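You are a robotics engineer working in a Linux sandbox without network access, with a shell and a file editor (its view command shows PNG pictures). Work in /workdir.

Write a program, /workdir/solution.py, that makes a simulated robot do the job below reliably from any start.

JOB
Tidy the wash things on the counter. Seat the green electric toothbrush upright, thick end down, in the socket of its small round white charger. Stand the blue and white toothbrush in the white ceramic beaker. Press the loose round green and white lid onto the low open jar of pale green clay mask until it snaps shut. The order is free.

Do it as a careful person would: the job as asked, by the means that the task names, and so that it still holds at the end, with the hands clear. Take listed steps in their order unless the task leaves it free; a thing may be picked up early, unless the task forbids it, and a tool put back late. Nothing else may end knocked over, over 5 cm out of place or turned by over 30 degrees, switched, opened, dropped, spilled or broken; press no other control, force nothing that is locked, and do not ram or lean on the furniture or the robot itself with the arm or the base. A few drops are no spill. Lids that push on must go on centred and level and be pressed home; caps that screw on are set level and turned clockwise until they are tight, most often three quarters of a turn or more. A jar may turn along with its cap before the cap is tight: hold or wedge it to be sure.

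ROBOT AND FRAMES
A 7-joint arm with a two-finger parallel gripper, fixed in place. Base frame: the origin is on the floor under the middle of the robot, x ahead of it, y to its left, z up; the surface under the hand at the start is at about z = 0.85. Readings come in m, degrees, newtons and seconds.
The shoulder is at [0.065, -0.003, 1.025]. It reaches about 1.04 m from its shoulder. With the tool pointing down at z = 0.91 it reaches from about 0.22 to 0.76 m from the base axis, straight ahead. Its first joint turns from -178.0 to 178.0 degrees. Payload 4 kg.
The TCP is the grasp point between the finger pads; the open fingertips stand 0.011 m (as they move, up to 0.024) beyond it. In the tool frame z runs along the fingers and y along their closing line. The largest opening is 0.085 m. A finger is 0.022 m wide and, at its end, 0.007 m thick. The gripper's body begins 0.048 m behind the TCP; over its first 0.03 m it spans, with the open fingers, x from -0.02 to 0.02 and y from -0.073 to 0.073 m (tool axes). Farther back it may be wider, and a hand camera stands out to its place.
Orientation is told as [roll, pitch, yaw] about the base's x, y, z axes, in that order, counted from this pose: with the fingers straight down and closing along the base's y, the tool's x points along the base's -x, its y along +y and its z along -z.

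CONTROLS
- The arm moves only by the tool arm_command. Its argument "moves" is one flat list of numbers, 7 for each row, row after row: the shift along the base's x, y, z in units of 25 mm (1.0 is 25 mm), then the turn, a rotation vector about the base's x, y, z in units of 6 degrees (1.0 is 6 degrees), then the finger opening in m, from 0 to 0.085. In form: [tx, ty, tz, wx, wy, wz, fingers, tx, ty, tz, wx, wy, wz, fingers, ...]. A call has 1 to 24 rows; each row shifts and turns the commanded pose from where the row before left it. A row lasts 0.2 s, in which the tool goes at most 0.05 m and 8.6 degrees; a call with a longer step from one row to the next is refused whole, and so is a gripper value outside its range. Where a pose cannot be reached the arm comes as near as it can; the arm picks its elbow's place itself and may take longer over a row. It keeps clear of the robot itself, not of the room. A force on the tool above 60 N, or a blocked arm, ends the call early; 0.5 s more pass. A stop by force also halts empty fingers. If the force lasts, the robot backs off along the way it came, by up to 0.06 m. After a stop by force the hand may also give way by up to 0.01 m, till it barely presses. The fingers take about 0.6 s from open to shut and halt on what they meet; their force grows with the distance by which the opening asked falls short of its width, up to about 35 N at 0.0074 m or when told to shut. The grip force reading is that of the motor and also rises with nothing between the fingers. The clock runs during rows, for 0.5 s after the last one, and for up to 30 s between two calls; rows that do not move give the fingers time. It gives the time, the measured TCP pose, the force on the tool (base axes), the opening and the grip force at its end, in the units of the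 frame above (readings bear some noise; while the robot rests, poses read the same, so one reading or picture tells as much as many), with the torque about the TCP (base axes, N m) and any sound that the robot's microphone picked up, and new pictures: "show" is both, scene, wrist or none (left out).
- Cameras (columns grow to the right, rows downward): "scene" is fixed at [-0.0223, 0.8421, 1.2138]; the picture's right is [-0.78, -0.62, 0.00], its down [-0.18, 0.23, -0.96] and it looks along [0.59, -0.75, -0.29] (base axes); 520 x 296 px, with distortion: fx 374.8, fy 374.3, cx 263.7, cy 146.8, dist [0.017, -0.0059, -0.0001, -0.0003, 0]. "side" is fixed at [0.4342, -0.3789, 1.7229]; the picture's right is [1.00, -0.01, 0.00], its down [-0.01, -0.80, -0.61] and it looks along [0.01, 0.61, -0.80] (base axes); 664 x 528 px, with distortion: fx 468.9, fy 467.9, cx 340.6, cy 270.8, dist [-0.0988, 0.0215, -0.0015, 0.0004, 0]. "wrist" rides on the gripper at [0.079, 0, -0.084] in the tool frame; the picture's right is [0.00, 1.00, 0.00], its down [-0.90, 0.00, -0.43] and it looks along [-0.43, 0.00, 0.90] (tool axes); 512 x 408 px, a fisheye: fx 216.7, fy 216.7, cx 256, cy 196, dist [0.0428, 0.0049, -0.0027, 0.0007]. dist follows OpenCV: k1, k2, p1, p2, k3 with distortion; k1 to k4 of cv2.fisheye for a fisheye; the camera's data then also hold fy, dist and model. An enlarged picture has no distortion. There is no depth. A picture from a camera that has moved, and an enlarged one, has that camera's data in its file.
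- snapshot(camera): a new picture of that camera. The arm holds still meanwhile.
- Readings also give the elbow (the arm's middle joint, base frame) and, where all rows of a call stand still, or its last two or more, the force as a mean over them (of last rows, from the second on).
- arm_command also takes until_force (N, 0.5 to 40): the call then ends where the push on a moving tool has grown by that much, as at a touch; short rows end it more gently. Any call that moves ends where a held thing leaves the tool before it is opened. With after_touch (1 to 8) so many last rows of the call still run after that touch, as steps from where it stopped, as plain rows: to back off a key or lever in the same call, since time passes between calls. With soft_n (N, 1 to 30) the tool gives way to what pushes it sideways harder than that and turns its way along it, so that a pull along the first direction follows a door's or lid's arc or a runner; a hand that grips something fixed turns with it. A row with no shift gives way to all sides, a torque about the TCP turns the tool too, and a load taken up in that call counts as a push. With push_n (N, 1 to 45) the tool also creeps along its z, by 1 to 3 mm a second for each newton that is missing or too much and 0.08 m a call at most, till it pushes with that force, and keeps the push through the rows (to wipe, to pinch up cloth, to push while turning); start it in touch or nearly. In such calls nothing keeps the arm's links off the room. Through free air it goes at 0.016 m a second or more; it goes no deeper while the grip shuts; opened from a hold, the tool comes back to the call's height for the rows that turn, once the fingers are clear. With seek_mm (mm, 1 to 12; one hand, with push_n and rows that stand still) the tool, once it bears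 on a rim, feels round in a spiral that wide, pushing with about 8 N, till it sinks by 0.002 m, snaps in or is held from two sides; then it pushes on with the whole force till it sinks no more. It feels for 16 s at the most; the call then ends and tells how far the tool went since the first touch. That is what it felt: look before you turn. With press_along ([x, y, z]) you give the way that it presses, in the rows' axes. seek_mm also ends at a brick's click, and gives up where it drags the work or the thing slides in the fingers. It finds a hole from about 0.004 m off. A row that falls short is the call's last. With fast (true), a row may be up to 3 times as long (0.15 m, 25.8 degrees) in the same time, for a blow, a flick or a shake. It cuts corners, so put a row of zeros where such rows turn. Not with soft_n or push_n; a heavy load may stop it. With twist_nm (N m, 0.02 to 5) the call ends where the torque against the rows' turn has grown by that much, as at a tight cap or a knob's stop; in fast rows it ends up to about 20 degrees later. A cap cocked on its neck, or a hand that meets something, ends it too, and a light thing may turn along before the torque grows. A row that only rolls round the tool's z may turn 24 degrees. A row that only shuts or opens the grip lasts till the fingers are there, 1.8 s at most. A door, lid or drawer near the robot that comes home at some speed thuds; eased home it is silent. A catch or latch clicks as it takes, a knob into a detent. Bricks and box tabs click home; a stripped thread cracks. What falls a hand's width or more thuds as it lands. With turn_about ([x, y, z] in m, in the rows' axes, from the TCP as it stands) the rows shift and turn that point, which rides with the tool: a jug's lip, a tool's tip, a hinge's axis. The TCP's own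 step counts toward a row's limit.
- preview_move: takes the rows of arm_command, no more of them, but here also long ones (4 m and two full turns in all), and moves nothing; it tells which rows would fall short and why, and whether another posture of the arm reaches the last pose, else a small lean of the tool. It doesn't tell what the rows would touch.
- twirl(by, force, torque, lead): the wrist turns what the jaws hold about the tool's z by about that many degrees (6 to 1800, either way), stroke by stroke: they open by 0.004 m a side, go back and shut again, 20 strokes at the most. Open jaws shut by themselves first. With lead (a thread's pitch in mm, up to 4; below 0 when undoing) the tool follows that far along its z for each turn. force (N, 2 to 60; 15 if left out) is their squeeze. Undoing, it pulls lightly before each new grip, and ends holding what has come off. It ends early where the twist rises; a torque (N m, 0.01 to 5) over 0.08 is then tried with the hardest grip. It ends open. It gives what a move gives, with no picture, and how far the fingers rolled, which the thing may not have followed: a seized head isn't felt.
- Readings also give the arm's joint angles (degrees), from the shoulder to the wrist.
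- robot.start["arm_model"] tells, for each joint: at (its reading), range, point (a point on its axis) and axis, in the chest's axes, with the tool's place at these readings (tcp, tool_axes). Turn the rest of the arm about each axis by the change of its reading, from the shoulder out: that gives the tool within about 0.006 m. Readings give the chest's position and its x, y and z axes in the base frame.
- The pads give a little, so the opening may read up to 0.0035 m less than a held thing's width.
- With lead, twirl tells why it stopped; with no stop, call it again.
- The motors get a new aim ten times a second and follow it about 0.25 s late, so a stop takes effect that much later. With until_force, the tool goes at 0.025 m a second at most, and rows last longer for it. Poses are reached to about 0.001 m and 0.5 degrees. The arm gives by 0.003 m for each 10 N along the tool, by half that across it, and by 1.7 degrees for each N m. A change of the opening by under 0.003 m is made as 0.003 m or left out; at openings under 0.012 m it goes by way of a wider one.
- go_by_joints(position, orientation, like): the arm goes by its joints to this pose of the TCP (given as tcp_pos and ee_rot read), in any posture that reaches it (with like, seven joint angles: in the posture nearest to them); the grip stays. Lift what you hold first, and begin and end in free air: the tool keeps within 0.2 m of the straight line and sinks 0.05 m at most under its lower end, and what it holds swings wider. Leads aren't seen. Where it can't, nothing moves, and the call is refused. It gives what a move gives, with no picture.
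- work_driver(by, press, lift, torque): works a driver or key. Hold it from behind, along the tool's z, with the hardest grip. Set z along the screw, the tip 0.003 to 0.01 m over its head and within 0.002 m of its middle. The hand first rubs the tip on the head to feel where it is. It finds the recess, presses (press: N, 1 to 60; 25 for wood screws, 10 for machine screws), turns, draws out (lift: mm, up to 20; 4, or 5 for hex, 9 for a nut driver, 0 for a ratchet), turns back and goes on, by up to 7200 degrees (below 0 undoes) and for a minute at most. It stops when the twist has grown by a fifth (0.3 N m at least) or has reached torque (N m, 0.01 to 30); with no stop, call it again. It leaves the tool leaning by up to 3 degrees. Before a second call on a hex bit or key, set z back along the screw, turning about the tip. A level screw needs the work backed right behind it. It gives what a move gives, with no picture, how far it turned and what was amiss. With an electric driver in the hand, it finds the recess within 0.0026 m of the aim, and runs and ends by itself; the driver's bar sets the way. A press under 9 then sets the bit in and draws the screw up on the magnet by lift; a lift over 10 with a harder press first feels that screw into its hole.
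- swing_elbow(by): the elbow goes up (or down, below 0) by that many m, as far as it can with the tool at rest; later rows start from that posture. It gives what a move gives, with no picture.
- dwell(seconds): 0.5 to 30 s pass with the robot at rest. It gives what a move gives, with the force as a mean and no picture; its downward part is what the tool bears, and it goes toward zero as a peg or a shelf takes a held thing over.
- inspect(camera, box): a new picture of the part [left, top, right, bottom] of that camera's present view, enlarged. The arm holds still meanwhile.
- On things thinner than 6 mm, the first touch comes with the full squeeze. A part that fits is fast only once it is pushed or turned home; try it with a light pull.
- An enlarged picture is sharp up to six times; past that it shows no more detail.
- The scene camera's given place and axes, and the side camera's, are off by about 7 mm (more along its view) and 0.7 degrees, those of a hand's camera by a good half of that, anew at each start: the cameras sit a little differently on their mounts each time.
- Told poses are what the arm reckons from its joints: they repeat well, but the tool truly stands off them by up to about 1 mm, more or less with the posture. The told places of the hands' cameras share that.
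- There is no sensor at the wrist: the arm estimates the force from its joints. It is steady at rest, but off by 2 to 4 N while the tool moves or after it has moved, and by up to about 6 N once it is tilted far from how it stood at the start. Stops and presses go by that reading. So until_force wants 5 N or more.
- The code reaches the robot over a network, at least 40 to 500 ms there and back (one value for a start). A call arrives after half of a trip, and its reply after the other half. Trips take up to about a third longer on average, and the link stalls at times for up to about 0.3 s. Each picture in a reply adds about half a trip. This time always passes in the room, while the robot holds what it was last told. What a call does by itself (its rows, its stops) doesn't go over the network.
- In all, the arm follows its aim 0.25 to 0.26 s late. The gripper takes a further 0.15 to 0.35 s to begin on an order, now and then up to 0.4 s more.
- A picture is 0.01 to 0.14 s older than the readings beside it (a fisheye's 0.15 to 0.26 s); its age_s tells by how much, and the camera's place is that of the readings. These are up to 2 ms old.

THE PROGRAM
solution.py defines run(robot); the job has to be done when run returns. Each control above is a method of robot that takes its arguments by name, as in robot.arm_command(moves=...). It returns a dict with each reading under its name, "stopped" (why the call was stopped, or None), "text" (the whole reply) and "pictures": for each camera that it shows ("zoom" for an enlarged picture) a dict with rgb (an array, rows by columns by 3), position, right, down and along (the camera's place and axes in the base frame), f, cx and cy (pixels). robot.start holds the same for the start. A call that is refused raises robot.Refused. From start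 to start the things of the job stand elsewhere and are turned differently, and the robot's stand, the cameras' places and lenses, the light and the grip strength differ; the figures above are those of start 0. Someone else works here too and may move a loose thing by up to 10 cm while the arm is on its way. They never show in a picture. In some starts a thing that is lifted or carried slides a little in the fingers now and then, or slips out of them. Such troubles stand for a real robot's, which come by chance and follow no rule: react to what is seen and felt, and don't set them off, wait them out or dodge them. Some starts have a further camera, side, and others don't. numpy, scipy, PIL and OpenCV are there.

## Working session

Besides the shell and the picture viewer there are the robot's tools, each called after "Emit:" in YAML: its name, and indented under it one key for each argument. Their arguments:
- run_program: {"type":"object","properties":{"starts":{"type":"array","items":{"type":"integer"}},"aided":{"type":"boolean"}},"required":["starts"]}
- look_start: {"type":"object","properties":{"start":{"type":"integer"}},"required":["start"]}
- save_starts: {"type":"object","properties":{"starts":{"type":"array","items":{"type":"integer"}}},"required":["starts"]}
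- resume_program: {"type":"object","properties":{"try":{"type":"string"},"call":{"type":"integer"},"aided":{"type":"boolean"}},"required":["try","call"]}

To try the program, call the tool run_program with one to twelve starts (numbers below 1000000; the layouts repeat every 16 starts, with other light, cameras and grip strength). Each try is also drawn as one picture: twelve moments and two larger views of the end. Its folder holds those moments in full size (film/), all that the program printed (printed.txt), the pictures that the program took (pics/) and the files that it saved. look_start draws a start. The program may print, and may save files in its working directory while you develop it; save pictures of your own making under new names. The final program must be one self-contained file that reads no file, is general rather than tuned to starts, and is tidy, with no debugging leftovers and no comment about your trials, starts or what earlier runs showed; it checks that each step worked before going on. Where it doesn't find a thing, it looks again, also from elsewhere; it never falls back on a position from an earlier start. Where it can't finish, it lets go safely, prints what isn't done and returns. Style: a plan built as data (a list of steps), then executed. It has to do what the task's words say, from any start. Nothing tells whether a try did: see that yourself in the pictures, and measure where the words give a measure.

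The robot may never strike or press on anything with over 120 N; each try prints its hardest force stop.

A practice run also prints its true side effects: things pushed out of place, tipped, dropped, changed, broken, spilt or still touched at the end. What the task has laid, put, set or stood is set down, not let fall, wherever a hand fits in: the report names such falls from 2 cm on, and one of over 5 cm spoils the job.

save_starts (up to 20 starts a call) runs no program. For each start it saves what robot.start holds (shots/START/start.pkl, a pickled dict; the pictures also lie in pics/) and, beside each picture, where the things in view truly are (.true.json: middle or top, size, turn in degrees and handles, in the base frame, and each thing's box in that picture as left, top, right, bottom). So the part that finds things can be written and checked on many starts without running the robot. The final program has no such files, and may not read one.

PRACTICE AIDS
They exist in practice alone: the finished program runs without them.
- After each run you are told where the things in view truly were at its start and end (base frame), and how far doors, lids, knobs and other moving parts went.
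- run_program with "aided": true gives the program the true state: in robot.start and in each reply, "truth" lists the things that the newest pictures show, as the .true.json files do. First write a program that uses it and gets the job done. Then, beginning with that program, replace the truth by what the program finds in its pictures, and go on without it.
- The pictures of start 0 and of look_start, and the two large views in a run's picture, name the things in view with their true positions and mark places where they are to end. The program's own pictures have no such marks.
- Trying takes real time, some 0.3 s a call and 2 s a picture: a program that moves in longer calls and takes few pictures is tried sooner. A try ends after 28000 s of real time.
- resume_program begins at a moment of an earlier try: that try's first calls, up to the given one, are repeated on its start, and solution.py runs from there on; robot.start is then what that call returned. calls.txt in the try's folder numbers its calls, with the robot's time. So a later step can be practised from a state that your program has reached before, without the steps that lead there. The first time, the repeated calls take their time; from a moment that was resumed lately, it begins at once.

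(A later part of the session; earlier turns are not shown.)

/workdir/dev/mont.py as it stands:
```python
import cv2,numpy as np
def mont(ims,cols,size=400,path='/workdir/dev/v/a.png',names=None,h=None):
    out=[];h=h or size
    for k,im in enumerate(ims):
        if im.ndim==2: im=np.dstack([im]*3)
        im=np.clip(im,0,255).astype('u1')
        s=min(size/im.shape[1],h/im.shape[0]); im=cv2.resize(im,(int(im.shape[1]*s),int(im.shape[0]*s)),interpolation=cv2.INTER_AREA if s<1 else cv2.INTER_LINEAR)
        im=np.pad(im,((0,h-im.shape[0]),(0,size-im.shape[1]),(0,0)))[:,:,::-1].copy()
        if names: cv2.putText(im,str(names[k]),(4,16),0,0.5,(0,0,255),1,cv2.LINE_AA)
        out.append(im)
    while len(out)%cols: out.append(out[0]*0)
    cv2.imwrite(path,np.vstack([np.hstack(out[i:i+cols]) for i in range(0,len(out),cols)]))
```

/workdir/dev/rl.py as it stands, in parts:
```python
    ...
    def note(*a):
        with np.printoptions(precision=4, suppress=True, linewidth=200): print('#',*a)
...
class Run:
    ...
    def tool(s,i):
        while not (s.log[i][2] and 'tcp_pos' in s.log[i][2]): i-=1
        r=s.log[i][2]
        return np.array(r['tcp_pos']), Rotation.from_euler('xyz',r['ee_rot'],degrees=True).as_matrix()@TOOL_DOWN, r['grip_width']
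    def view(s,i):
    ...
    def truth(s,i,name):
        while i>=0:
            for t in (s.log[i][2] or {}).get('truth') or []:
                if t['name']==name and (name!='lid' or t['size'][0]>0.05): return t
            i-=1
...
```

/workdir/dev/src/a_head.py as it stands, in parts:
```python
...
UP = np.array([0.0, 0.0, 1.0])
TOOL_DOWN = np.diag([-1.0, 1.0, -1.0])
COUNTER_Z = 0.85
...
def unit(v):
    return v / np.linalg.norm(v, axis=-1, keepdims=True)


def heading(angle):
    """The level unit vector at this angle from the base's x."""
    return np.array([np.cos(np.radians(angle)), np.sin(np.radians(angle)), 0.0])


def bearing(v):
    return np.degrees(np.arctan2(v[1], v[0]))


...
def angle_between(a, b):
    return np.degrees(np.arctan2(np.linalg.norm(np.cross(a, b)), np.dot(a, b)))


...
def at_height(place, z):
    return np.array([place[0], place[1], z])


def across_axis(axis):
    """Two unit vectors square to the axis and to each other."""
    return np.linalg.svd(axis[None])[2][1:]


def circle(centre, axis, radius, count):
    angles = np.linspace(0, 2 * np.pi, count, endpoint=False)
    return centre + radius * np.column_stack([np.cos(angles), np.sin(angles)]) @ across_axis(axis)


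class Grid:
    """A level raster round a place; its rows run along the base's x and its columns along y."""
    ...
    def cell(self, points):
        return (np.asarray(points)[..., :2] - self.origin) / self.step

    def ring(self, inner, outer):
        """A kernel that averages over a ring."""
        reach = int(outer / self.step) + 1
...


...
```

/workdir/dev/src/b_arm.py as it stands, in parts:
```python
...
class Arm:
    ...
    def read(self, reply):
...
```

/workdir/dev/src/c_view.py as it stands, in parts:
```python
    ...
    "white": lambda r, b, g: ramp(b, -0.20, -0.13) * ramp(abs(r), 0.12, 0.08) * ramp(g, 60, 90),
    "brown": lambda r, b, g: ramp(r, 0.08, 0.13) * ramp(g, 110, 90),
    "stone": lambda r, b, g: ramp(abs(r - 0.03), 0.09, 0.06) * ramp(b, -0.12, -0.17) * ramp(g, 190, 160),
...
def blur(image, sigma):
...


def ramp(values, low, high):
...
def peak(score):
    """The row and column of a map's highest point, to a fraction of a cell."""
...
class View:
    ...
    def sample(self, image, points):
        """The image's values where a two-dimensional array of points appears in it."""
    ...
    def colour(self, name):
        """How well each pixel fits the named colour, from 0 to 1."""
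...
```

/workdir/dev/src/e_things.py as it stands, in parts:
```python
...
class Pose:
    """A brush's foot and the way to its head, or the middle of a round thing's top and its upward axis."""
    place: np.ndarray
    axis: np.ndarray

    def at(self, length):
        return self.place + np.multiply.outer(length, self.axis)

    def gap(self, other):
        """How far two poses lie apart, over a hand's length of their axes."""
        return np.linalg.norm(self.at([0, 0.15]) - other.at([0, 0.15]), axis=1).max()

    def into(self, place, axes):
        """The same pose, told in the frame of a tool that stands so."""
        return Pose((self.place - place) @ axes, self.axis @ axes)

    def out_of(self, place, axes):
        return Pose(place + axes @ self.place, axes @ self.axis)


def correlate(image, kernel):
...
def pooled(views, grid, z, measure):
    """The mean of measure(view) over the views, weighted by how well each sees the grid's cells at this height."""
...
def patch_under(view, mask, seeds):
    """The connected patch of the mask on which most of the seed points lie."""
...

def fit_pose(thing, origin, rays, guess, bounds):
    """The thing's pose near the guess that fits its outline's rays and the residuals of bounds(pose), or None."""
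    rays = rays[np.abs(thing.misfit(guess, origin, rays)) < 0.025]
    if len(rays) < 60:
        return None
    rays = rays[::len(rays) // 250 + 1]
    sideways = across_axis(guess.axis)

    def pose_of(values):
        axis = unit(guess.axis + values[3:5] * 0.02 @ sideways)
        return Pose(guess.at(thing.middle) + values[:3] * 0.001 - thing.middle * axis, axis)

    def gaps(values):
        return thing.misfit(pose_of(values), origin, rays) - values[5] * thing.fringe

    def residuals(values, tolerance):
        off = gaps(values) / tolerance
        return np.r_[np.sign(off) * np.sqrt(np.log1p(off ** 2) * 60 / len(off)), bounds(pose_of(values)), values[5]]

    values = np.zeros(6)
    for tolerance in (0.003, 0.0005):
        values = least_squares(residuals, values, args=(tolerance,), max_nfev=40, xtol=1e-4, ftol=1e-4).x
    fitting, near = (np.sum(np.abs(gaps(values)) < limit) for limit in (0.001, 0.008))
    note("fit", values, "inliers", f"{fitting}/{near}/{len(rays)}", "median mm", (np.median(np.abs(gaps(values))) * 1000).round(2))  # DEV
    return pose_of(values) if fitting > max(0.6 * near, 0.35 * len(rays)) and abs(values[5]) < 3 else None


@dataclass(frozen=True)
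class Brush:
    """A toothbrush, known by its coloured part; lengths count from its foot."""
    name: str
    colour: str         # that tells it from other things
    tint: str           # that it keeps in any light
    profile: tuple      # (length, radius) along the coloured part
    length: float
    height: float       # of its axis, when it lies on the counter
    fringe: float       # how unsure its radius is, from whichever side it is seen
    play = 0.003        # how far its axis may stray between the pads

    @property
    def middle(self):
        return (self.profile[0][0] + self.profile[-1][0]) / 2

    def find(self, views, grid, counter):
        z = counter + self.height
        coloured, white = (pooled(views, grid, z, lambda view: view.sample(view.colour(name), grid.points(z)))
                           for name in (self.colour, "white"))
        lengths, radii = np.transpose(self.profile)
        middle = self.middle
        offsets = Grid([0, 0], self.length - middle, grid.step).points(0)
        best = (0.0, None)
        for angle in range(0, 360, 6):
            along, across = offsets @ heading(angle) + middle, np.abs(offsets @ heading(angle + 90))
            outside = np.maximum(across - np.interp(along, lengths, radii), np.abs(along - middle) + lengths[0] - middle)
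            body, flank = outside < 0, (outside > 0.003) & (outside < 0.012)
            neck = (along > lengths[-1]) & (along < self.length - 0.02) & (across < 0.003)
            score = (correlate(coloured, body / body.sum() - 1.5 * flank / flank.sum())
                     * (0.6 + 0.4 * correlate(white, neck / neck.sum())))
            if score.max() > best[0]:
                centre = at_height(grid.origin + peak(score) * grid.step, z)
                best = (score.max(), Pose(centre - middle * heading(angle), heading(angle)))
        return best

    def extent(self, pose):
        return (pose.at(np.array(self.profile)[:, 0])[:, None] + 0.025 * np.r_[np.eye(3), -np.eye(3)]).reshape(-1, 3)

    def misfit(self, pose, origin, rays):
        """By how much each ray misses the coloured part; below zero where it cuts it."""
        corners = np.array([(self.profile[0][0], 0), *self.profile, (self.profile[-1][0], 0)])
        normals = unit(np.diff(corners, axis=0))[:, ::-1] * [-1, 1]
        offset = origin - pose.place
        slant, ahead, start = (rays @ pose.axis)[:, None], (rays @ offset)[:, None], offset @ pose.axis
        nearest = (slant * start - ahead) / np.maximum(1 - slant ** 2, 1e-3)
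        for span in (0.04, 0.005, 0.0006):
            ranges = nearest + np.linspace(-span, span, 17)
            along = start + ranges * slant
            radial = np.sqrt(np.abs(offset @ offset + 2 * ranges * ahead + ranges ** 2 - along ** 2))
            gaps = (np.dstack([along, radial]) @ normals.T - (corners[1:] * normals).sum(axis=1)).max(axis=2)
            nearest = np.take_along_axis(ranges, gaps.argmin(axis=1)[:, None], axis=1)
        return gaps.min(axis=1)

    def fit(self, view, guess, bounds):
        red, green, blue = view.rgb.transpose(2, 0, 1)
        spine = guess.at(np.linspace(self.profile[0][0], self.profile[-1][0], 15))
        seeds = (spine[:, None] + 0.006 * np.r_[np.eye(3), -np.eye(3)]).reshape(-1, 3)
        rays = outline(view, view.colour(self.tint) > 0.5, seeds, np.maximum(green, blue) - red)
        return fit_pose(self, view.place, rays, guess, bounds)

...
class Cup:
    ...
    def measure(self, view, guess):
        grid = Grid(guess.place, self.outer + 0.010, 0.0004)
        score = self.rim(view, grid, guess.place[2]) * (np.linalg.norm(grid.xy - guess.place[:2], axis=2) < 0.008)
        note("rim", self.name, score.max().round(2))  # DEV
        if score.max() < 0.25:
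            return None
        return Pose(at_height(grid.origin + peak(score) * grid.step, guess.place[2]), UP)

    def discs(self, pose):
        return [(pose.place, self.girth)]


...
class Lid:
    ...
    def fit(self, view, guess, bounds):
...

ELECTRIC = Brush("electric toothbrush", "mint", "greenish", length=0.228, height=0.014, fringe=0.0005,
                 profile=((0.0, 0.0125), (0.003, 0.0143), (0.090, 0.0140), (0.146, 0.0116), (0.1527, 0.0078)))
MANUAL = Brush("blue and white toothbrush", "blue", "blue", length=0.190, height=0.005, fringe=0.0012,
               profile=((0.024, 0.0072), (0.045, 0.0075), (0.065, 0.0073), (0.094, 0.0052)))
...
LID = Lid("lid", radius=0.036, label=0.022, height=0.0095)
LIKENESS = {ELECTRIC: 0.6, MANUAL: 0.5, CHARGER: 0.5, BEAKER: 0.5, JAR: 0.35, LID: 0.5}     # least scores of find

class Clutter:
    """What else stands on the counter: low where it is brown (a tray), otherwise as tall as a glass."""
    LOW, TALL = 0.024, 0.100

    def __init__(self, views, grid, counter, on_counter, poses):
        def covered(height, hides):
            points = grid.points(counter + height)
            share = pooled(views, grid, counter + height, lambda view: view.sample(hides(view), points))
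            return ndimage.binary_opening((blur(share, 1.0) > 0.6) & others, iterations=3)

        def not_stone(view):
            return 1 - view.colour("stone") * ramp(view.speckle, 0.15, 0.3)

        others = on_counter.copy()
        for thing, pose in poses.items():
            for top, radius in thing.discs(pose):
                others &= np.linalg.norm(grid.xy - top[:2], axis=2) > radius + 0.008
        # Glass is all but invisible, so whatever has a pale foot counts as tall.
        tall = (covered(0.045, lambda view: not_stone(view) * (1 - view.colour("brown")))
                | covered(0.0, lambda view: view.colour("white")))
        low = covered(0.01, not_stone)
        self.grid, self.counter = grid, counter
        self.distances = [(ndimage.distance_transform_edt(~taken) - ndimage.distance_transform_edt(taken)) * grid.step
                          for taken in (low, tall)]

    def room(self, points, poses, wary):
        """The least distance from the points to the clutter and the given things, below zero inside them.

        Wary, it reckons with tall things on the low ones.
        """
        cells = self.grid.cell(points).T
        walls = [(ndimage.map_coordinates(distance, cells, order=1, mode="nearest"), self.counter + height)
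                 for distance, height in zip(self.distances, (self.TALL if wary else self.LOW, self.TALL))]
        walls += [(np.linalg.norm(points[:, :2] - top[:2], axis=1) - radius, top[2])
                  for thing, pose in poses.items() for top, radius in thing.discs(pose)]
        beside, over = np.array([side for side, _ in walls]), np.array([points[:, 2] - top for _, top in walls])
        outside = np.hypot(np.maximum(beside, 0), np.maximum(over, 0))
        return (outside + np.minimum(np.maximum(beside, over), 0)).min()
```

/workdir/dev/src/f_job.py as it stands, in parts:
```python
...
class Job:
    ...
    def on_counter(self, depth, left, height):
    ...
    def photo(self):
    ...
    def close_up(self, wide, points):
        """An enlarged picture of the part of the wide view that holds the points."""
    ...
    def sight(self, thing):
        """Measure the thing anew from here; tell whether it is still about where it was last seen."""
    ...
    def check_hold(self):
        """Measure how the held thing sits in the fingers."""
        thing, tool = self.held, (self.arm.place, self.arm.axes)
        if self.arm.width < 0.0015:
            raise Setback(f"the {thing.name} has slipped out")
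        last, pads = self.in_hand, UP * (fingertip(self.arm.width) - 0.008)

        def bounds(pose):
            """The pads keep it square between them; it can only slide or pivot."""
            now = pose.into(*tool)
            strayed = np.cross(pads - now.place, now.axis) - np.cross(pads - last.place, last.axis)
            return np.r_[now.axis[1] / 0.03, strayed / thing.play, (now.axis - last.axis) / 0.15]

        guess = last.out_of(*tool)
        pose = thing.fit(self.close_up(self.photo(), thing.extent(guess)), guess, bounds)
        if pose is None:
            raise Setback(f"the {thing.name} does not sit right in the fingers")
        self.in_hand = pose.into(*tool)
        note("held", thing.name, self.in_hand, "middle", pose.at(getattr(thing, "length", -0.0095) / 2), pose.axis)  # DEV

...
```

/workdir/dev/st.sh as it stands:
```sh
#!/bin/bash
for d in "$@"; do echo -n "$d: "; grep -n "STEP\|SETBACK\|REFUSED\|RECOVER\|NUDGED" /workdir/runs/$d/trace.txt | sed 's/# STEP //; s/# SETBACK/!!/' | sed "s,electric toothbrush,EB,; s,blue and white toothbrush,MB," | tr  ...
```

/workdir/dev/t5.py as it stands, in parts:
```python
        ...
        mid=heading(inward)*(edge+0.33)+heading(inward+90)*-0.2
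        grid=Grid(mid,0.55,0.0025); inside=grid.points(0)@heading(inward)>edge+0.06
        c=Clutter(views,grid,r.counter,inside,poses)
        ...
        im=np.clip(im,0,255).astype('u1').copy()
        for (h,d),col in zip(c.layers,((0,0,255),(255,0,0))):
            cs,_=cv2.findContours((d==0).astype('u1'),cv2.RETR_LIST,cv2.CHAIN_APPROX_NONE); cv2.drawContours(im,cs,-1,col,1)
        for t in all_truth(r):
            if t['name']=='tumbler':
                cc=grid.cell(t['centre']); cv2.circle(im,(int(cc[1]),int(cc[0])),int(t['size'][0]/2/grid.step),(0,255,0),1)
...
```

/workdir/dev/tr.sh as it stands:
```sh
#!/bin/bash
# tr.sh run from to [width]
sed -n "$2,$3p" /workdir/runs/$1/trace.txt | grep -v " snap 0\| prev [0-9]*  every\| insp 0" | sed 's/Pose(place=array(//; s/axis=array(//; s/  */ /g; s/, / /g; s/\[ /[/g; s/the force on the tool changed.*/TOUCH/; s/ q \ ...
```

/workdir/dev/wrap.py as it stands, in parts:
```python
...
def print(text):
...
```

```bash
cd /workdir/dev && ./st.sh 008_start13 008_start5 008_start9 | sed 's/[0-9]*:locate;//g'; ./st.sh 008_start0 | cut -c1-250; for d in 008_start13 008_start9; do grep -n -B7 -A6 "left the tool" ../runs/$d/trace.txt | grep "arm_\|TRUE" | sed 's/  */ /g; s/, / /g; s/ q \[[^]]*\]//; s/ g [0-9.]*//; s/; the comm.*//' | cut -c1-170; echo; done
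```

```text
008_start13: 38:pick_up;66:carry_to_charger;79:seat_in_charger;103:draw_back;106:check_charger;112:pick_up;139:!! it slipped out of the fingers;162:pick_up;192:carry_to_beaker;198:!! it slipped out of the fingers;220:pick_up;222:!! the arm finds no way there;226:pick_up;228:!! the arm finds no way there;232:pick_up;234:!! the arm finds no way there;238:pick_up;240:!! the arm finds no way there;244:pick_up;284:carry_to_jar;295:set_lid_on;313:press_lid;324:check_lid;

008_start5: 38:pick_up;54:!! the EB is not where it was;81:pick_up;89:!! the arm did not get where it was sent;94:pick_up;121:carry_to_charger;133:seat_in_charger;156:draw_back;160:check_charger;166:pick_up;197:carry_to_beaker;209:stand_in_beaker;220:draw_back;223:check_beaker;227:pick_up;258:carry_to_jar;272:set_lid_on;290:press_lid;301:check_lid;

008_start9: 38:pick_up;66:carry_to_charger;73:!! it slipped out of the fingers;97:pick_up;126:carry_to_charger;142:seat_in_charger;167:draw_back;170:check_charger;176:pick_up;206:carry_to_beaker;218:stand_in_beaker;229:draw_back;232:check_beaker;236:pick_up;250:# REFUSED go_by_joints it found no way there; nothing moved;277:carry_to_jar;285:!! the jar is not where it was;318:pick_up;346:carry_to_jar;355:!! the jar is not where it was;363:# RECOVER FAILED it slipped out of the fingers;401:pick_up;415:# REFUSED go_by_joints it found no way there; nothing moved;425:!! the lid cannot be made out from close by;484:pick_up;494:!! the lid cannot be made out from close by;553:pick_up;563:!! the lid cannot be made out from close by;623:pick_up;633:!! the lid cannot be made out from close by;

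008_start0: 1:locate;38:pick_up;67:carry_to_charger;79:seat_in_charger;102:draw_back;106:check_charger;111:locate;112:pick_up;141:carry_to_beaker;151:!! the beaker is not where it was;165:locate;182:pick_up;214:carry_to_beaker;225:!! the beaker is no

130-114 arm_ 4 t: 103.6 [0.4596 -0.3108 0.8986] [-0.1 25.1 -62.0] F [-0.5 -0.3 1.1] w 0.0265
131-115 arm_ 11 {'until_force': 10} t: 106.5 [0.4596 -0.3108 0.8763] [-0.2 25.2 -62.0] F [-0.1 0.3 1.2] w 0.0265 stopped in row 11: the force on the tool changed by as mu
133-117 arm_ 4 t: 107.9 [0.4593 -0.3106 0.8773] [0.4 24.9 -61.7] F [0.2 -0.8 -0.5] w 0.0265
134-118 arm_ 2 t: 109.5 [0.4593 -0.3106 0.8773] [0.4 24.9 -61.8] F [0.4 -0.6 -0.4] w 0.0074
135- TRUE toothbrush [0.439 -0.273 0.858] -61.0 1
137:120 arm_ 7 t: 111.2 [0.459 -0.3102 0.9477] [0.3 24.8 -61.7] F [-1.5 -0.5 0.0] w 0.0 stopped in row 7: the held thing left the tool
138- TRUE toothbrush [0.451 -0.294 0.858] -62.0 0
140-122 arm_ 1 t: 112.0 [0.4589 -0.3104 0.9477] [0.3 24.9 -61.7] F [-1.5 -0.5 0.1] w 0.0
141-123 arm_ 6 t: 113.9 [0.4472 -0.3008 1.0211] [0.4 24.9 -61.8] F [-0.9 -0.3 -0.9] w 0.0
142-124 arm_ 2 t: 115.7 [0.4472 -0.3007 1.0208] [0.4 24.9 -61.7] F [-1.0 -0.3 -1.0] w 0.085
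196:176 arm_ 14 t: 157.5 [0.7554 -0.3715 1.1329] [3.7 -44.9 -51.1] F [0.1 1.0 0.2] w 0.0 stopped in row 12: the held thing left the tool
197- TRUE toothbrush [0.75 -0.419 0.879] -42.0 80
199-178 arm_ 1 t: 158.3 [0.7554 -0.3714 1.133] [3.8 -45.0 -51.1] F [-0.1 0.1 -0.1] w 0.0
200- TRUE toothbrush [0.748 -0.419 0.879] -43.0 73
201-179 arm_ 2 t: 159.9 [0.7554 -0.3714 1.1327] [3.8 -45.0 -51.1] F [-0.1 0.1 -0.1] w 0.085

71:63 arm_ 19 t: 73.5 [0.0009 0.5355 1.0792] [-29.7 11.3 155.6] F [-0.6 -0.3 0.6] w 0.0 heard: click thud stopped in row 8: the held thing left the tool
72- TRUE electric toothbrush [-0.097 0.446 0.864] 112.0 90
74-65 arm_ 1 t: 74.5 [0.0012 0.5357 1.0789] [-29.7 11.3 155.6] F [0.0 0.0 0.9] w 0.0
75- TRUE electric toothbrush [-0.107 0.469 0.864] -67.0 90
76-66 arm_ 2 t: 76.4 [0.0012 0.5357 1.0787] [-29.7 11.4 155.6] F [0.1 0.1 0.9] w 0.0848
356-316 arm_ 1 t: 285.8 [0.2423 0.3262 0.9556] [0.0 0.1 -126.4] F [-0.9 -0.8 1.0] w 0.0704
357-317 arm_ 8 t: 288.6 [0.242 0.326 1.0767] [0.2 -0.1 -126.5] F [-0.3 0.3 0.6] w 0.0704
358- TRUE lid [0.241 0.325 1.059] -160.0 0
361:320 arm_ 13 t: 292.4 [0.5341 0.429 0.9828] [0.0 0.3 -141.8] F [-2.6 -0.1 0.3] w 0.02 heard: thud stopped in row 10: the held thing left the tool
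362- TRUE lid [0.534 0.394 0.855] -53.0 180
364-322 arm_ 1 t: 293.4 [0.5341 0.4291 0.9828] [0.1 0.2 -141.8] F [-1.8 0.4 0.6] w 0.0
365-323 arm_ 5 t: 295.1 [0.5342 0.4285 1.0193] [0.1 0.2 -141.8] F [-0.4 0.0 -0.1] w 0.0
366-324 arm_ 2 t: 297.3 [0.5341 0.4286 1.0197] [0.1 0.2 -141.8] F [-1.3 -0.8 0.5] w 0.0848
```

```bash
cd /workdir/dev && cat > t6.py <<'E'
"""how the held thing sat in the hand over each carry (truth)"""
from rl import *
import sys
for pat in sys.argv[1:]:
  for d in sorted(glob.glob('/workdir/runs/'+pat)):
    name=d.split('/')[-1]; r=Run(name); thing=None
    for i,(k,a,rep) in enumerate(r.log):
        if k=='note' and a[0]=='grasped':
            w=r.tool(i)[2]; thing='lid' if w>0.05 else 'electric toothbrush' if w>0.018 else 'toothbrush'; first=None; out=[]; t0=None
        if thing and k=='arm_command':
            p,ax,wi=r.tool(i); t=[t for t in rep.get('truth') or [] if t['name']==thing and (thing!='lid' or t['size'][0]>0.05)]
            t0=t0 or rep['t']; gone=rep['stopped'] and 'left' in rep['stopped']
            if gone or abs(wi-w)>0.006:
                print(name,thing[:4],f'held {rep["t"]-t0:.0f}s',*out,'OUT' if gone else ''); thing=None; continue
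            if t:
                m=(np.array(t[0]['centre'])-p)@ax*1000
                if first is None: first=m
                if np.linalg.norm(m-first)>2.5: out.append(f'@{rep["t"]-t0:.0f}s {np.round(m-first).astype(int)} w{wi*1000:.1f}'); first=m
E
python3 t6.py '00[678]*' | grep "@\|OUT"; python3 t6.py '00[678]*' | wc -l; ./tr.sh 008_start0 141 151; ./tr.sh 008_start5 46 54;  ./tr.sh 008_start5 81 89; ./tr.sh 008_start9 236 256 230; ./tr.sh 008_start9 278 285
```

```text
006_start0 elec held 29s @23s [2 2 0] w26.4 
007_start13 elec held 2s OUT
007_start13 elec held 16s @5s [3 0 2] w26.1 
007_start5 elec held 18s @16s [-1  2  2] w26.2 
007_start5 toot held 0s OUT
008_start13 toot held 0s OUT
008_start13 toot held 4s OUT
008_start13 lid held 13s @12s [-1  0 -5] w70.6 
008_start9 elec held 5s OUT
008_start9 lid held 14s @6s [-1 -1  6] w70.4 OUT
37
# STEP carry_to_beaker
# ranked [0.0189 -0.0005 -0.0113 -0.0143 -0.0148 -0.0176]
126 6 t: 125.7 [0.4553 0.1947 1.0054] [0.1 0.1 41.7] F [1.0 0.3 -0.6] w 0.01
 TRUE toothbrush [0.434 0.176 0.989] 42.0 0
# travel arch 0.03 room [44 58 69 76 81 84 83 80 73 63 54 48 45 44 42 45 50 36]
129 16 t: 130.6 [0.6516 0.3513 1.1152] [-1.5 -75.8 93.0] F [-0.1 0.5 -3.9] w 0.01
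 TRUE toothbrush [0.651 0.361 1.083] 92.0 76
# sight beaker 0.17 [0.7992 0.4888 0.9565]) [0. 0. 1.]))
# SETBACK the beaker is not where it was
# fit [-4.38 0.0427 0.001 -0.0819 -0.0002 -0.0231] inliers 221/221/221 median mm 0.13
# measured electric toothbrush [0.1749 0.3681 0.8625]) [-1.  -0.0016 -0. ]))
43 6 t: 52.7 [0.0347 0.3676 0.9106] [-0.1 45.2 179.8] F [-1.3 -0.6 2.7] w 0.048 heard: click
 TRUE electric toothbrush [0.028 0.294 0.864] -84.0 90
 TRUE electric toothbrush [0.028 0.297 0.864] -85.0 90
# sight electric toothbrush 0.41 [0.1534 0.3046 0.8625]) [-0.9945 -0.1045 0. ]))
# SETBACK the electric toothbrush is not where it was
# STEP pick_up
# ranked [0.025 0.023 0.021 0.019 0.017]
74 prev 20 would fall short: row 9 10 11 12 13 14 15 16 17 18 19 20 (row 9: the arm would meet the robot's body; short by 0.004 m and 3.0 degrees; another posture of the arm reaches the last
75 prev 20 would fall short: row 10 11 12 13 14 15 16 17 18 19 20 (row 10: the arm would meet the robot's body; short by 0.004 m and 3.0 degrees; another posture of the arm reaches the last 
76 prev 20 would fall short: row 13 (row 13: the arm would meet the robot's body; short by 0.008 m and 8.0 degrees; another posture of the arm reaches the last pose)
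# travel arch 0.0 room [153 148 144 139 136 132 129 126 122 118 114 109 106 102 99 96 94 92]
79 20 t: 90.2 [0.0267 0.3162 0.9906] [4.1 16.1 -145.5] F [1.5 0.0 -0.2] w 0.0851 out of reach approached as far as the arm can: row 15 (row 15: the arm would meet the robot's body; short by 
# SETBACK the arm did not get where it was sent
# STEP pick_up
# ranked [0.025 0.0247 0.0247 0.0244 0.0244 0.0241]
209 swin 0 {'by': 0.024750477309004815} t: 192.7 [0.1406 0.6842 1.1218] [1.0 -48.9 141.6] F [-1.6 -0.6 0.3] w 0.0852
210 prev 20 would fall short: row 9 10 11 12 13 14 (row 9: joint 4 at its end (1 is at the shoulder); short by 0.011 m and 1.0 degrees; another posture of the arm reaches the last pose)
211 prev 20 would fall short: row 9 10 11 12 13 14 (row 9: joint 4 at its end (1 is at the shoulder); short by 0.011 m and 1.0 degrees; another posture of the arm reaches the last pose)
212 prev 20 would fall short: row 9 10 11 12 13 14 (row 9: joint 4 at its end (1 is at the shoulder); short by 0.011 m and 2.0 degrees; another posture of the arm reaches the last pose)
213 prev 20 would fall short: row 9 10 11 12 13 14 (row 9: joint 4 at its end (1 is at the shoulder); short by 0.011 m and 1.0 degrees; another posture of the arm reaches the last pose)
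214 prev 20 would fall short: row 9 10 11 12 13 14 (row 9: joint 4 at its end (1 is at the shoulder); short by 0.021 m and 4.0 degrees; another posture of the arm reaches the last pose)
215 prev 20 would fall short: row 9 10 11 12 13 14 (row 9: joint 4 at its end (1 is at the shoulder); short by 0.011 m and 1.0 degrees; another posture of the arm reaches the last pose)
216 prev 20 would fall short: row 9 10 11 12 13 14 (row 9: joint 4 at its end (1 is at the shoulder); short by 0.021 m and 4.0 degrees; another posture of the arm reaches the last pose)
217 prev 20 would fall short: row 9 10 11 12 13 14 (row 9: joint 4 at its end (1 is at the shoulder); short by 0.011 m and 1.0 degrees; another posture of the arm reaches the last pose)
218 prev 20 would fall short: row 9 10 11 12 13 14 15 (row 9: joint 4 at its end (1 is at the shoulder); short by 0.021 m and 5.0 degrees; another posture of the arm reaches the last pose)
219 prev 20 would fall short: row 9 10 11 12 13 14 (row 9: joint 4 at its end (1 is at the shoulder); short by 0.011 m and 1.0 degrees; another posture of the arm reaches the last pose)
220 6 t: 200.9 [0.1118 0.6052 1.1491] [0.9 -48.9 141.6] F [-2.5 -0.7 0.1] w 0.0852
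# REFUSED go_by_joints it found no way there; nothing moved
222 22 t: 206.3 [0.0448 0.4199 1.15] [0.0 -0.1 -87.9] F [-0.7 0.3 0.6] w 0.0852
# travel arch 0.0 room [193 179 168 152 139 128 119 112 101 91 82 73 67 65 67 76 84 92]
225 19 t: 211.6 [0.5878 0.4275 0.9657] [-0.2 0.0 -144.0] F [-0.4 0.3 0.0] w 0.0852
# choice (180 0)
# ranked [0.0248 0.0247 0.0244 0.0243 0.0239 0.0238]
# travel arch 0.0 room [76 83 87 85 88 90 93 89 71 54 40 33 34 35 36 37 38 39]
251 13 t: 228.8 [0.2421 0.3273 0.956] [0.0 -0.2 -126.8] F [0.0 0.4 1.4] w 0.0708
 TRUE lid [0.242 0.326 0.944] -160.0 0
# sight jar 0.14 [0.2731 0.3671 0.8986]) [0. 0. 1.]))
# SETBACK the jar is not where it was
```

```bash
cd /workdir/dev && python3 - <<'E'
from rl import *
ims=[]
def before(r,text,kind,n=0):
    i=[i for i,e in enumerate(r.log) if e[0]=='note' and e[1][0]=='SETBACK' and text in e[1][1]][n]
    while r.log[i][0]!=kind: i-=1
    return i
r=Run('008_start9'); ims+=[r.view(before(r,'lid cannot','inspect')).rgb, r.view(before(r,'jar is not','snapshot')).rgb]
r=Run('008_start0'); ims+=[r.view(before(r,'beaker is not','snapshot')).rgb]
r=Run('008_start13'); i=before(r,'no way','snapshot'); ims+=[r.view(j).rgb for j in range(i-13,i+1) if r.log[j][0]=='snapshot']
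mont(ims,3,440,h=350)
E
```

```text
(no output)
```

View /workdir/dev/v/a.png

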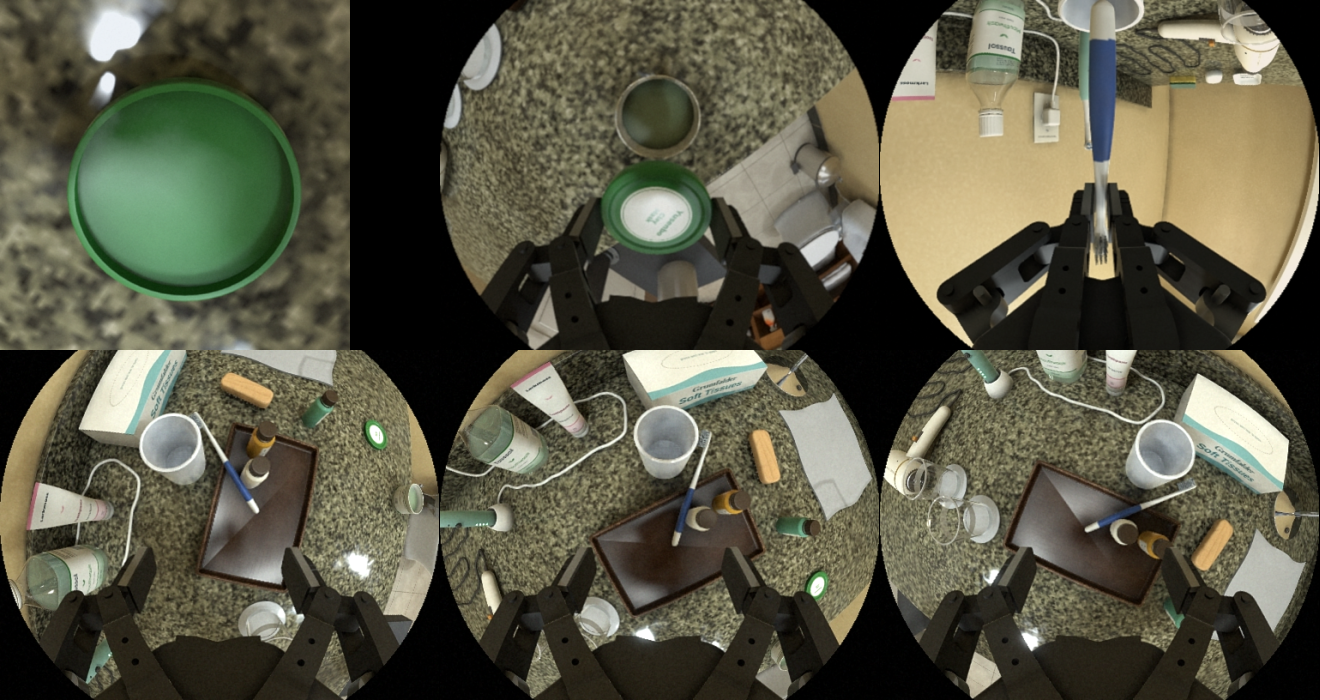

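```bash
cd /workdir/dev && cp -r src src_v1 && python3 - <<'E'
p='src/e_things.py'; s=open(p).read()
head=s[:s.index("def fit_pose(")]
cup=s[s.index("@dataclass(frozen=True)\nclass Cup"):s.index("@dataclass(frozen=True)\nclass Lid")]
consts=s[s.index("ELECTRIC = Brush("):s.index("class Clutter")]
bfind=s[s.index("    def find(self, views, grid, counter):\n        z = counter + self.height\n        coloured"):s.index("    def extent(self, pose):\n        return (pose.at")]
bmisfit=s[s.index("    def misfit(self, pose, origin, rays):\n        \"\"\"By how much each ray misses the coloured"):s.index("    def fit(self, view, guess, bounds):\n        red")]
cup=cup.replace('''    def extent(self, pose):''','''    def search(self, views, spot, counter):
        score, pose = self.find(views, Grid(spot, 0.28, 0.002), counter)
        return pose if score > LIKENESS[self] else None

    def extent(self, pose):''').replace("score.max() < 0.25","score.max() < 0.4")
new=head+'''def fit_pose(thing, views, guess, bounds):
    """The thing's pose near the guess that fits its outlines and the residuals of bounds(pose), or None."""
    outlines = []
    for view in views:
        rays = thing.outline(view, guess)
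        rays = rays[np.abs(thing.misfit(guess, view.place, rays)) < 0.025]
        outlines.append((view.place, rays[::len(rays) * len(views) // 250 + 1]))
    count = sum(len(rays) for _, rays in outlines)
    if count < 60:
        return None
    sideways = across_axis(guess.axis)
    fine = max(0.0005, 0.7 * np.linalg.norm(guess.place - views[0].place) / views[0].focal[0])

    def pose_of(values):
        axis = unit(guess.axis + values[3:5] * 0.02 @ sideways)
        return Pose(guess.at(thing.middle) + values[:3] * 0.001 - thing.middle * axis, axis)

    def gaps(values):
        return np.concatenate([thing.misfit(pose_of(values), *seen) for seen in outlines]) - values[5] * thing.fringe

    def residuals(values, tolerance):
        off = gaps(values) / tolerance
        return np.r_[np.sign(off) * np.sqrt(np.log1p(off ** 2) * 60 / count), bounds(pose_of(values)), values[5]]

    values = np.zeros(6)
    for tolerance in (0.003, fine):
        values = least_squares(residuals, values, args=(tolerance,), max_nfev=40, xtol=1e-4, ftol=1e-4).x
    left, pose = np.abs(gaps(values)), pose_of(values)
    pose.fit = np.exp(-(left / (2 * fine)) ** 2).sum() / max(np.sum(left < 0.008), 0.6 * count)
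    note("fit", values, "quality", round(pose.fit, 2), "of", count)  # DEV
    return pose if pose.fit > 0.55 and abs(values[5]) < 3 else None


def best_fit(poses):
    return max(filter(None, poses), key=lambda pose: pose.fit, default=None)


def showing(views, colour, points):
    """The share of the points that show this colour, where they are in sight."""
    clear = np.array([view.sample(view.clear, points[None]) for view in views])
    return (clear * [view.sample(view.colour(colour), points[None]) for view in views]).sum() / (clear.sum() + 1)


@dataclass(frozen=True)
class Brush:
    """A toothbrush, known by its coloured part; lengths count from its foot."""
    name: str
    colour: str         # that tells it from other things
    tint: str           # that it keeps in any light
    profile: tuple      # (length, radius) along the coloured part
    length: float
    height: float       # of its axis, when it lies on the counter
    fringe: float       # how unsure its radius is, from whichever side it is seen
    play = 0.003        # how far its axis may stray between the pads

    @property
    def middle(self):
        return (self.profile[0][0] + self.profile[-1][0]) / 2

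    def spine(self, pose):
        return pose.at(np.linspace(self.profile[0][0], self.profile[-1][0], 15))

    def either_way(self, centre, axis):
        return [Pose(centre - self.middle * way, way) for way in (axis, -axis)]

'''+bfind.replace("counter):\n",'counter):\n        """The score and pose of the best match for the brush lying flat on the counter."""\n',1)+'''    def search(self, views, spot, counter):
        """The brush's pose however it lies or leans, from where its colour meets in the views."""
        grid = Grid(spot, 0.28, 0.004)
        space = np.stack([grid.points(z) for z in counter + np.arange(0.002, 0.17, grid.step)])
        points = space.reshape(-1, *space.shape[2:])
        seen = np.array([view.sample(view.clear, points) for view in views])
        hits = (seen * [view.sample(view.colour(self.colour), points) for view in views]).sum(axis=0)
        clumps = ndimage.label(((hits > 1.7) & (hits > 0.7 * seen.sum(axis=0))).reshape(space.shape[:3]))[0]
        sizes = np.bincount(clumps.ravel())[1:]
        poses = []
        for clump in np.argsort(-sizes)[:min(5, np.sum(sizes > 20))]:
            cloud = space[clumps == clump + 1]
            for guess in self.either_way(cloud.mean(axis=0), np.linalg.eigh(np.cov(cloud.T))[1][:, -1]):
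                pose = fit_pose(self, views, guess, lambda pose: np.minimum(
                    pose.at([0, self.length])[:, 2] - counter - 0.003, 0) / 0.001)
                if pose and showing(views, self.tint, self.spine(pose)) > 0.35:
                    neck = pose.at(np.linspace(self.profile[-1][0] + 0.03, self.length - 0.02, 15))
                    note("candidate", pose, "spine", showing(views, self.tint, self.spine(pose)), "neck", showing(views, "white", neck))  # DEV
                    pose.fit += 0.3 * showing(views, "white", neck)
                    poses.append(pose)
        pose = best_fit(poses)
        if pose and np.abs(self.spine(pose)[:, 2] - counter - self.height).max() < 0.004:
            return Pose(at_height(pose.place, counter + self.height), heading(bearing(pose.axis)))
        return pose

    def extent(self, pose):
        return (self.spine(pose)[:, None] + 0.025 * SIX_WAYS).reshape(-1, 3)

    def outline(self, view, guess):
        red, green, blue = view.rgb.transpose(2, 0, 1)
        seeds = (self.spine(guess)[:, None] + 0.006 * SIX_WAYS).reshape(-1, 3)
        return outline(view, view.colour(self.tint) > 0.5, seeds, np.maximum(green, blue) - red)

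'''+bmisfit+'''    def measure(self, view, last):
        """The exact pose of the brush, which lies as high as it did."""
        def bounds(pose):
            return np.r_[pose.at(self.middle)[2] - last.at(self.middle)[2],
                         0.1 * (pose.axis[2] * np.sign(pose.axis @ last.axis) - last.axis[2])] / 0.0001

        return best_fit(fit_pose(self, [view], guess, bounds) for guess in self.either_way(last.at(self.middle), last.axis))

    def body(self, pose):
        lengths = np.linspace(0, self.length, 24)
        radii = np.interp(lengths, *np.transpose(self.profile))
        return np.concatenate([circle(pose.at(length), pose.axis, radius, 8) for length, radius in zip(lengths, radii)])

    def discs(self, pose):
        """The room that it takes up: the middles of the tops of upright columns, and their radius."""
        return pose.at(np.linspace(0.01, self.length - 0.01, 12)) + UP * 0.012, 0.012


'''+cup.replace("return [(pose.place, self.girth)]","return pose.place[None], self.girth")+'''@dataclass(frozen=True)
class Lid:
    """A flat green lid with a round white label; upside down it is a plain green dish."""
    name: str
    radius: float
    label: float
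    height: float
    fringe, play = 0.00002, 0.010

    @property
    def middle(self):
        return -self.height / 2

    def find(self, views, grid, counter):
        z = counter + self.height
        green = pooled(views, grid, z, lambda view: view.sample(view.colour("green"), grid.points(z)))
        score = (correlate(green, grid.ring(self.label + 0.002, self.radius - 0.001))
                 - correlate(green, grid.ring(self.radius + 0.004, self.radius + 0.012))
                 - 0.15 * correlate(green, grid.ring(-1, self.label)))
        return score.max(), Pose(at_height(grid.origin + peak(score) * grid.step, z), UP)

    def search(self, views, spot, counter):
        """The lid's pose either way up, on the counter or on something."""
        finds = [self.find(views, Grid(spot, 0.28, 0.002), counter + rise) for rise in (0, 0.016, 0.033, 0.05)]
        centre = max(finds, key=lambda found: found[0])[1].at(self.middle)
        pose = best_fit(fit_pose(self, views, Pose(centre - self.middle * way, way), lambda pose: pose.axis[:2] / 0.3)
                        for way in ([UP] if showing(views, "greenish", circle(centre, UP, 0.012, 20)) < 0.6 else [-UP]))
        if pose and self.body(pose)[:, 2].max() < counter + self.height + 0.004:
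            way = UP * np.sign(pose.axis[2])
            return Pose(at_height(pose.at(self.middle), counter - self.middle) - self.middle * way, way)
        return pose

    def extent(self, pose):
        return circle(pose.at(self.middle), pose.axis, self.radius + 0.015, 12)

    def outline(self, view, guess):
        """The label's edge, or from underneath the whole lid's."""
        green = patch_under(view, view.colour("green") > 0.3, circle(guess.place, guess.axis, 0.8 * self.radius, 24))
        whole = np.zeros(green.shape, np.uint8)
        if green.any():
            cv2.fillConvexPoly(whole, cv2.convexHull(cv2.findNonZero(green.astype(np.uint8))), 1)
        seeds = circle(guess.place, guess.axis, self.label / 2, 12)
        if (view.place - guess.place) @ guess.axis < 0:
            return outline(view, whole, seeds, view.rgb[..., 1] - view.rgb[..., 0])
        label = ndimage.binary_closing(whole * (view.colour("greenish") < 0.5), iterations=2)
        return outline(view, label, seeds, view.rgb[..., 0])

    def misfit(self, pose, origin, rays):
        """By how much each ray misses that edge."""
        def off_axis(centre):
            return np.linalg.norm(origin - centre + rays * ((centre - origin) @ pose.axis / (rays @ pose.axis))[:, None], axis=1)

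        if (origin - pose.place) @ pose.axis < 0:
            return np.min([off_axis(centre) for centre in pose.at([0, self.middle, -self.height])], axis=0) - self.radius
        return off_axis(pose.place) - self.label

    def measure(self, view, last):
        """The exact pose of the lid, which lies as high and as level as it did."""
        return fit_pose(self, [view], last,
                        lambda pose: np.r_[(pose.place[2] - last.place[2]) / 0.0001, (pose.axis - last.axis) / 0.002])

    def body(self, pose):
        return np.concatenate([circle(pose.at(-depth), pose.axis, radius, 24)
                               for depth in (0, self.height) for radius in (self.radius / 2, self.radius)])

    def discs(self, pose):
        return at_height(pose.place, self.body(pose)[:, 2].max())[None], self.radius


'''+consts+'''class Clutter:
    """What else stands on the counter: low where it is dark brown (a tray), otherwise as tall as a glass."""
    LOW, TALL = 0.024, 0.100

    def __init__(self, views, grid, counter, on_counter, poses):
        def covered(height, hides, least):
            points = grid.points(counter + height)
            share = pooled(views, grid, counter + height, lambda view: view.sample(hides(view), points))
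            return ndimage.binary_opening((blur(share, 1.0) > 0.6) & others, grid.ring(-1, least / 2) > 0)

        def not_stone(view):
            return 1 - view.colour("stone") * ramp(view.speckle, 0.15, 0.3)

        others = on_counter.copy()
        for thing, pose in poses.items():
            tops, radius = thing.discs(pose)
            for top in tops:
                others &= np.linalg.norm(grid.xy - top[:2], axis=2) > radius + 0.008
        # Glass is all but invisible, so whatever has a broad pale foot counts as tall.
        tall = (covered(0.045, lambda view: not_stone(view) * (1 - view.colour("brown")), 0.012)
                | covered(0.0, lambda view: view.colour("white"), 0.04))
        low = covered(0.01, not_stone, 0.02)
        self.grid, self.counter = grid, counter
        self.distances = [(ndimage.distance_transform_edt(~taken) - ndimage.distance_transform_edt(taken)) * grid.step
                          for taken in (low, tall)]

    def room(self, points, poses, wary):
        """The least distance from the points to the low clutter, the tall, and each given thing; below zero inside.

        Wary, it reckons with tall things on the low ones.
        """
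        def least(beside, over):
            outside = np.hypot(np.maximum(beside, 0), np.maximum(over, 0))
            return (outside + np.minimum(np.maximum(beside, over), 0)).min()

        cells, heights = self.grid.cell(points).T, points[:, 2] - self.counter
        rooms = [least(ndimage.map_coordinates(distance, cells, order=1, mode="nearest"), heights - height)
                 for distance, height in zip(self.distances, (self.TALL if wary else self.LOW, self.TALL))]
        for thing, pose in poses.items():
            tops, radius = thing.discs(pose)
            offsets = points - tops[:, None]
            rooms.append(least(np.hypot(offsets[..., 0], offsets[..., 1]) - radius, offsets[..., 2]))
        return np.array(rooms)


'''
new=new.replace("    axis: np.ndarray\n","    axis: np.ndarray\n    fit: float = 0.0    # how well it matches the pictures\n",1)
open(p,'w').write(new)
p='src/a_head.py'; s=open(p).read()
s=s.replace("TOOL_DOWN = np","SIX_WAYS = np.r_[np.eye(3), -np.eye(3)]\nTOOL_DOWN = np")
open(p,'w').write(s)
p='src/c_view.py'; s=open(p).read()
s=s.replace('"brown": lambda r, b, g: ramp(r, 0.08, 0.13) * ramp(g, 110, 90),','"brown": lambda r, b, g: ramp(r, 0.06, 0.11) * ramp(g, 90, 70) * ramp(b, -0.7, -0.5),')
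open(p,'w').write(s)
p='src/f_job.py'; s=open(p).read()
s=s.replace("pose = thing.fit(self.close_up(self.photo(), thing.extent(guess)), guess, bounds)","pose = fit_pose(thing, [self.close_up(self.photo(), thing.extent(guess))], guess, bounds)")
open(p,'w').write(s)
p='t5.py'; s=open(p).read()
s=s.replace("for (h,d),col in zip(c.layers,","for d,col in zip(c.distances,").replace("(d==0)","(d<0)").replace("t['name']=='tumbler'","t['name']=='tumbler' or 'bottle' in t['name']").replace("Grid(mid,0.55,","Grid(mid,0.45,")
open(p,'w').write(s)
E
./build.sh; cat > t7.py <<'E'
"""re-run logged searches against the truth"""
from rl import *
import sys,time
TN={LID:'lid',ELECTRIC:'electric toothbrush',MANUAL:'toothbrush'}
for pat in sys.argv[1:]:
  for d in sorted(glob.glob('/workdir/runs/'+pat)):
    name=d.split('/')[-1]; r=Run(name)
    for i,(k,a,rep) in enumerate(r.log):
        if k=='note' and a[0]=='search':
            thing=[t for t in LIKENESS if t.name==a[1]][0]
            if thing not in TN: continue
            s=i-1
            while not (r.log[s][0]=='note' and r.log[s][1][0] in('STEP','search','survey')): s-=1
            views=[r.view(j) for j in range(s,i) if r.log[j][0]=='snapshot']
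            t=r.truth(i,TN[thing]); out=[]; builtins.note=lambda *a: out.append(a)
            t0=time.time(); p=thing.search(views,np.array(t['centre'])+[.03,.03,0],r.counter); t0=time.time()-t0
            c=[(round(float(o[1].fit),2),round(float(o[3]),2),round(float(o[5]),2)) for o in out if o[0]=='candidate']
            print(name,i,thing.name[:4],f'{t0:.1f}s',t['centre'],t['yaw'],t['tilt'],'->',p and (np.round((p.at(getattr(thing,'length',-.0095)/2)-t['centre'])*1000,1),round(bearing(p.axis)),round(angle_between(p.axis,UP))),c,[float(o[3]) for o in out if o[0]=='fit'])
E
python3 t7.py '00[78]*'; python3 t5.py 008_start0:0 008_start13:0 008_start9:0
```

```text
007_start0 187 elec 1.7s [0.667, 0.54, 0.978] 109.0 0 -> (array([  0.3,  -2.2, -10.9]), -149, 5) [(0.78, 0.88, 0.61), (0.66, 0.76, 0.0), (0.74, 0.91, 0.0)] [0.59, 0.29, 0.66, 0.74, 0.31, 0.73]
007_start13 260 elec 2.4s [0.871, -0.07, 0.978] -123.0 0 -> (array([  0.4,  -0.6, -11.1]), 164, 4) [(0.89, 0.84, 0.93)] [0.61, 0.09, 0.28, 0.35, 0.37, 0.26, 0.24, 0.38, 0.2, 1.0]
007_start5 145 lid 0.2s [0.634, 0.389, 0.855] 179.0 0 -> (array([ 0.5, -0.7, -1. ]), 0, 0) [] [0.98]
007_start5 304 elec 2.5s [0.105, 0.819, 0.978] -167.0 0 -> None [] [0.47, 0.19, 0.4, 0.46, 0.34, 0.25, 0.42, 0.32, 0.41, 0.4]
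008_start13 143 blue 1.0s [0.451, -0.294, 0.858] -62.0 0 -> (array([ 1.6, -2.3, -2.2]), -62, 90) [(1.28, 0.9, 0.98), (0.84, 0.85, 0.0)] [0.99, 0.84]
008_start13 197 blue 1.0s [0.748, -0.419, 0.879] -43.0 73 -> (array([-2.6, -0.7,  9.6]), -41, 71) [(0.96, 0.91, 0.26), (1.13, 0.93, 0.7)] [0.88, 0.92]
008_start5 71 elec 0.8s [0.026, 0.314, 0.864] 96.0 90 -> (array([ 0.7,  1.7, 14. ]), -175, 84) [(0.93, 0.97, 0.0), (1.19, 0.93, 0.96)] [0.93, 0.9]
008_start9 86 elec 1.0s [-0.107, 0.469, 0.864] -67.0 90 -> (array([ 1. , -0.4,  7.3]), -157, 87) [(1.22, 0.88, 0.97), (0.85, 0.9, 0.03)] [0.93, 0.84]
008_start9 342 lid 0.3s [0.534, 0.394, 0.855] -53.0 180 -> (array([ 0.7, -0.6, -0.6]), -180, 180) [] [0.96]
008_start9 403 lid 0.3s [0.534, 0.394, 0.855] -53.0 180 -> (array([ 0.4, -0. , -0.6]), -180, 180) [] [0.95]
008_start9 472 lid 0.2s [0.534, 0.394, 0.855] -53.0 180 -> (array([ 0.3, -0. , -0.6]), -180, 180) [] [0.96]
008_start9 541 lid 0.2s [0.534, 0.394, 0.855] -53.0 180 -> (array([ 0.3,  0. , -0.6]), -180, 180) [] [0.97]Traceback (most recent call last):
  File "/workdir/dev/t5.py", line 23, in <module>
    name,k=arg.split(':'); r=Run(name); views,poses=survey_views(r,int(k))
                                                    ~~~~~~~~~~~~^^^^^^^^^^
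  File "/workdir/dev/t5.py", line 11, in survey_views
    if a[2]>0.45: poses[[t for t in THINGS if t.name==a[1]][0]]=Pose(*a[3])
                                    ^^^^^^
NameError: name 'THINGS' is not defined
```

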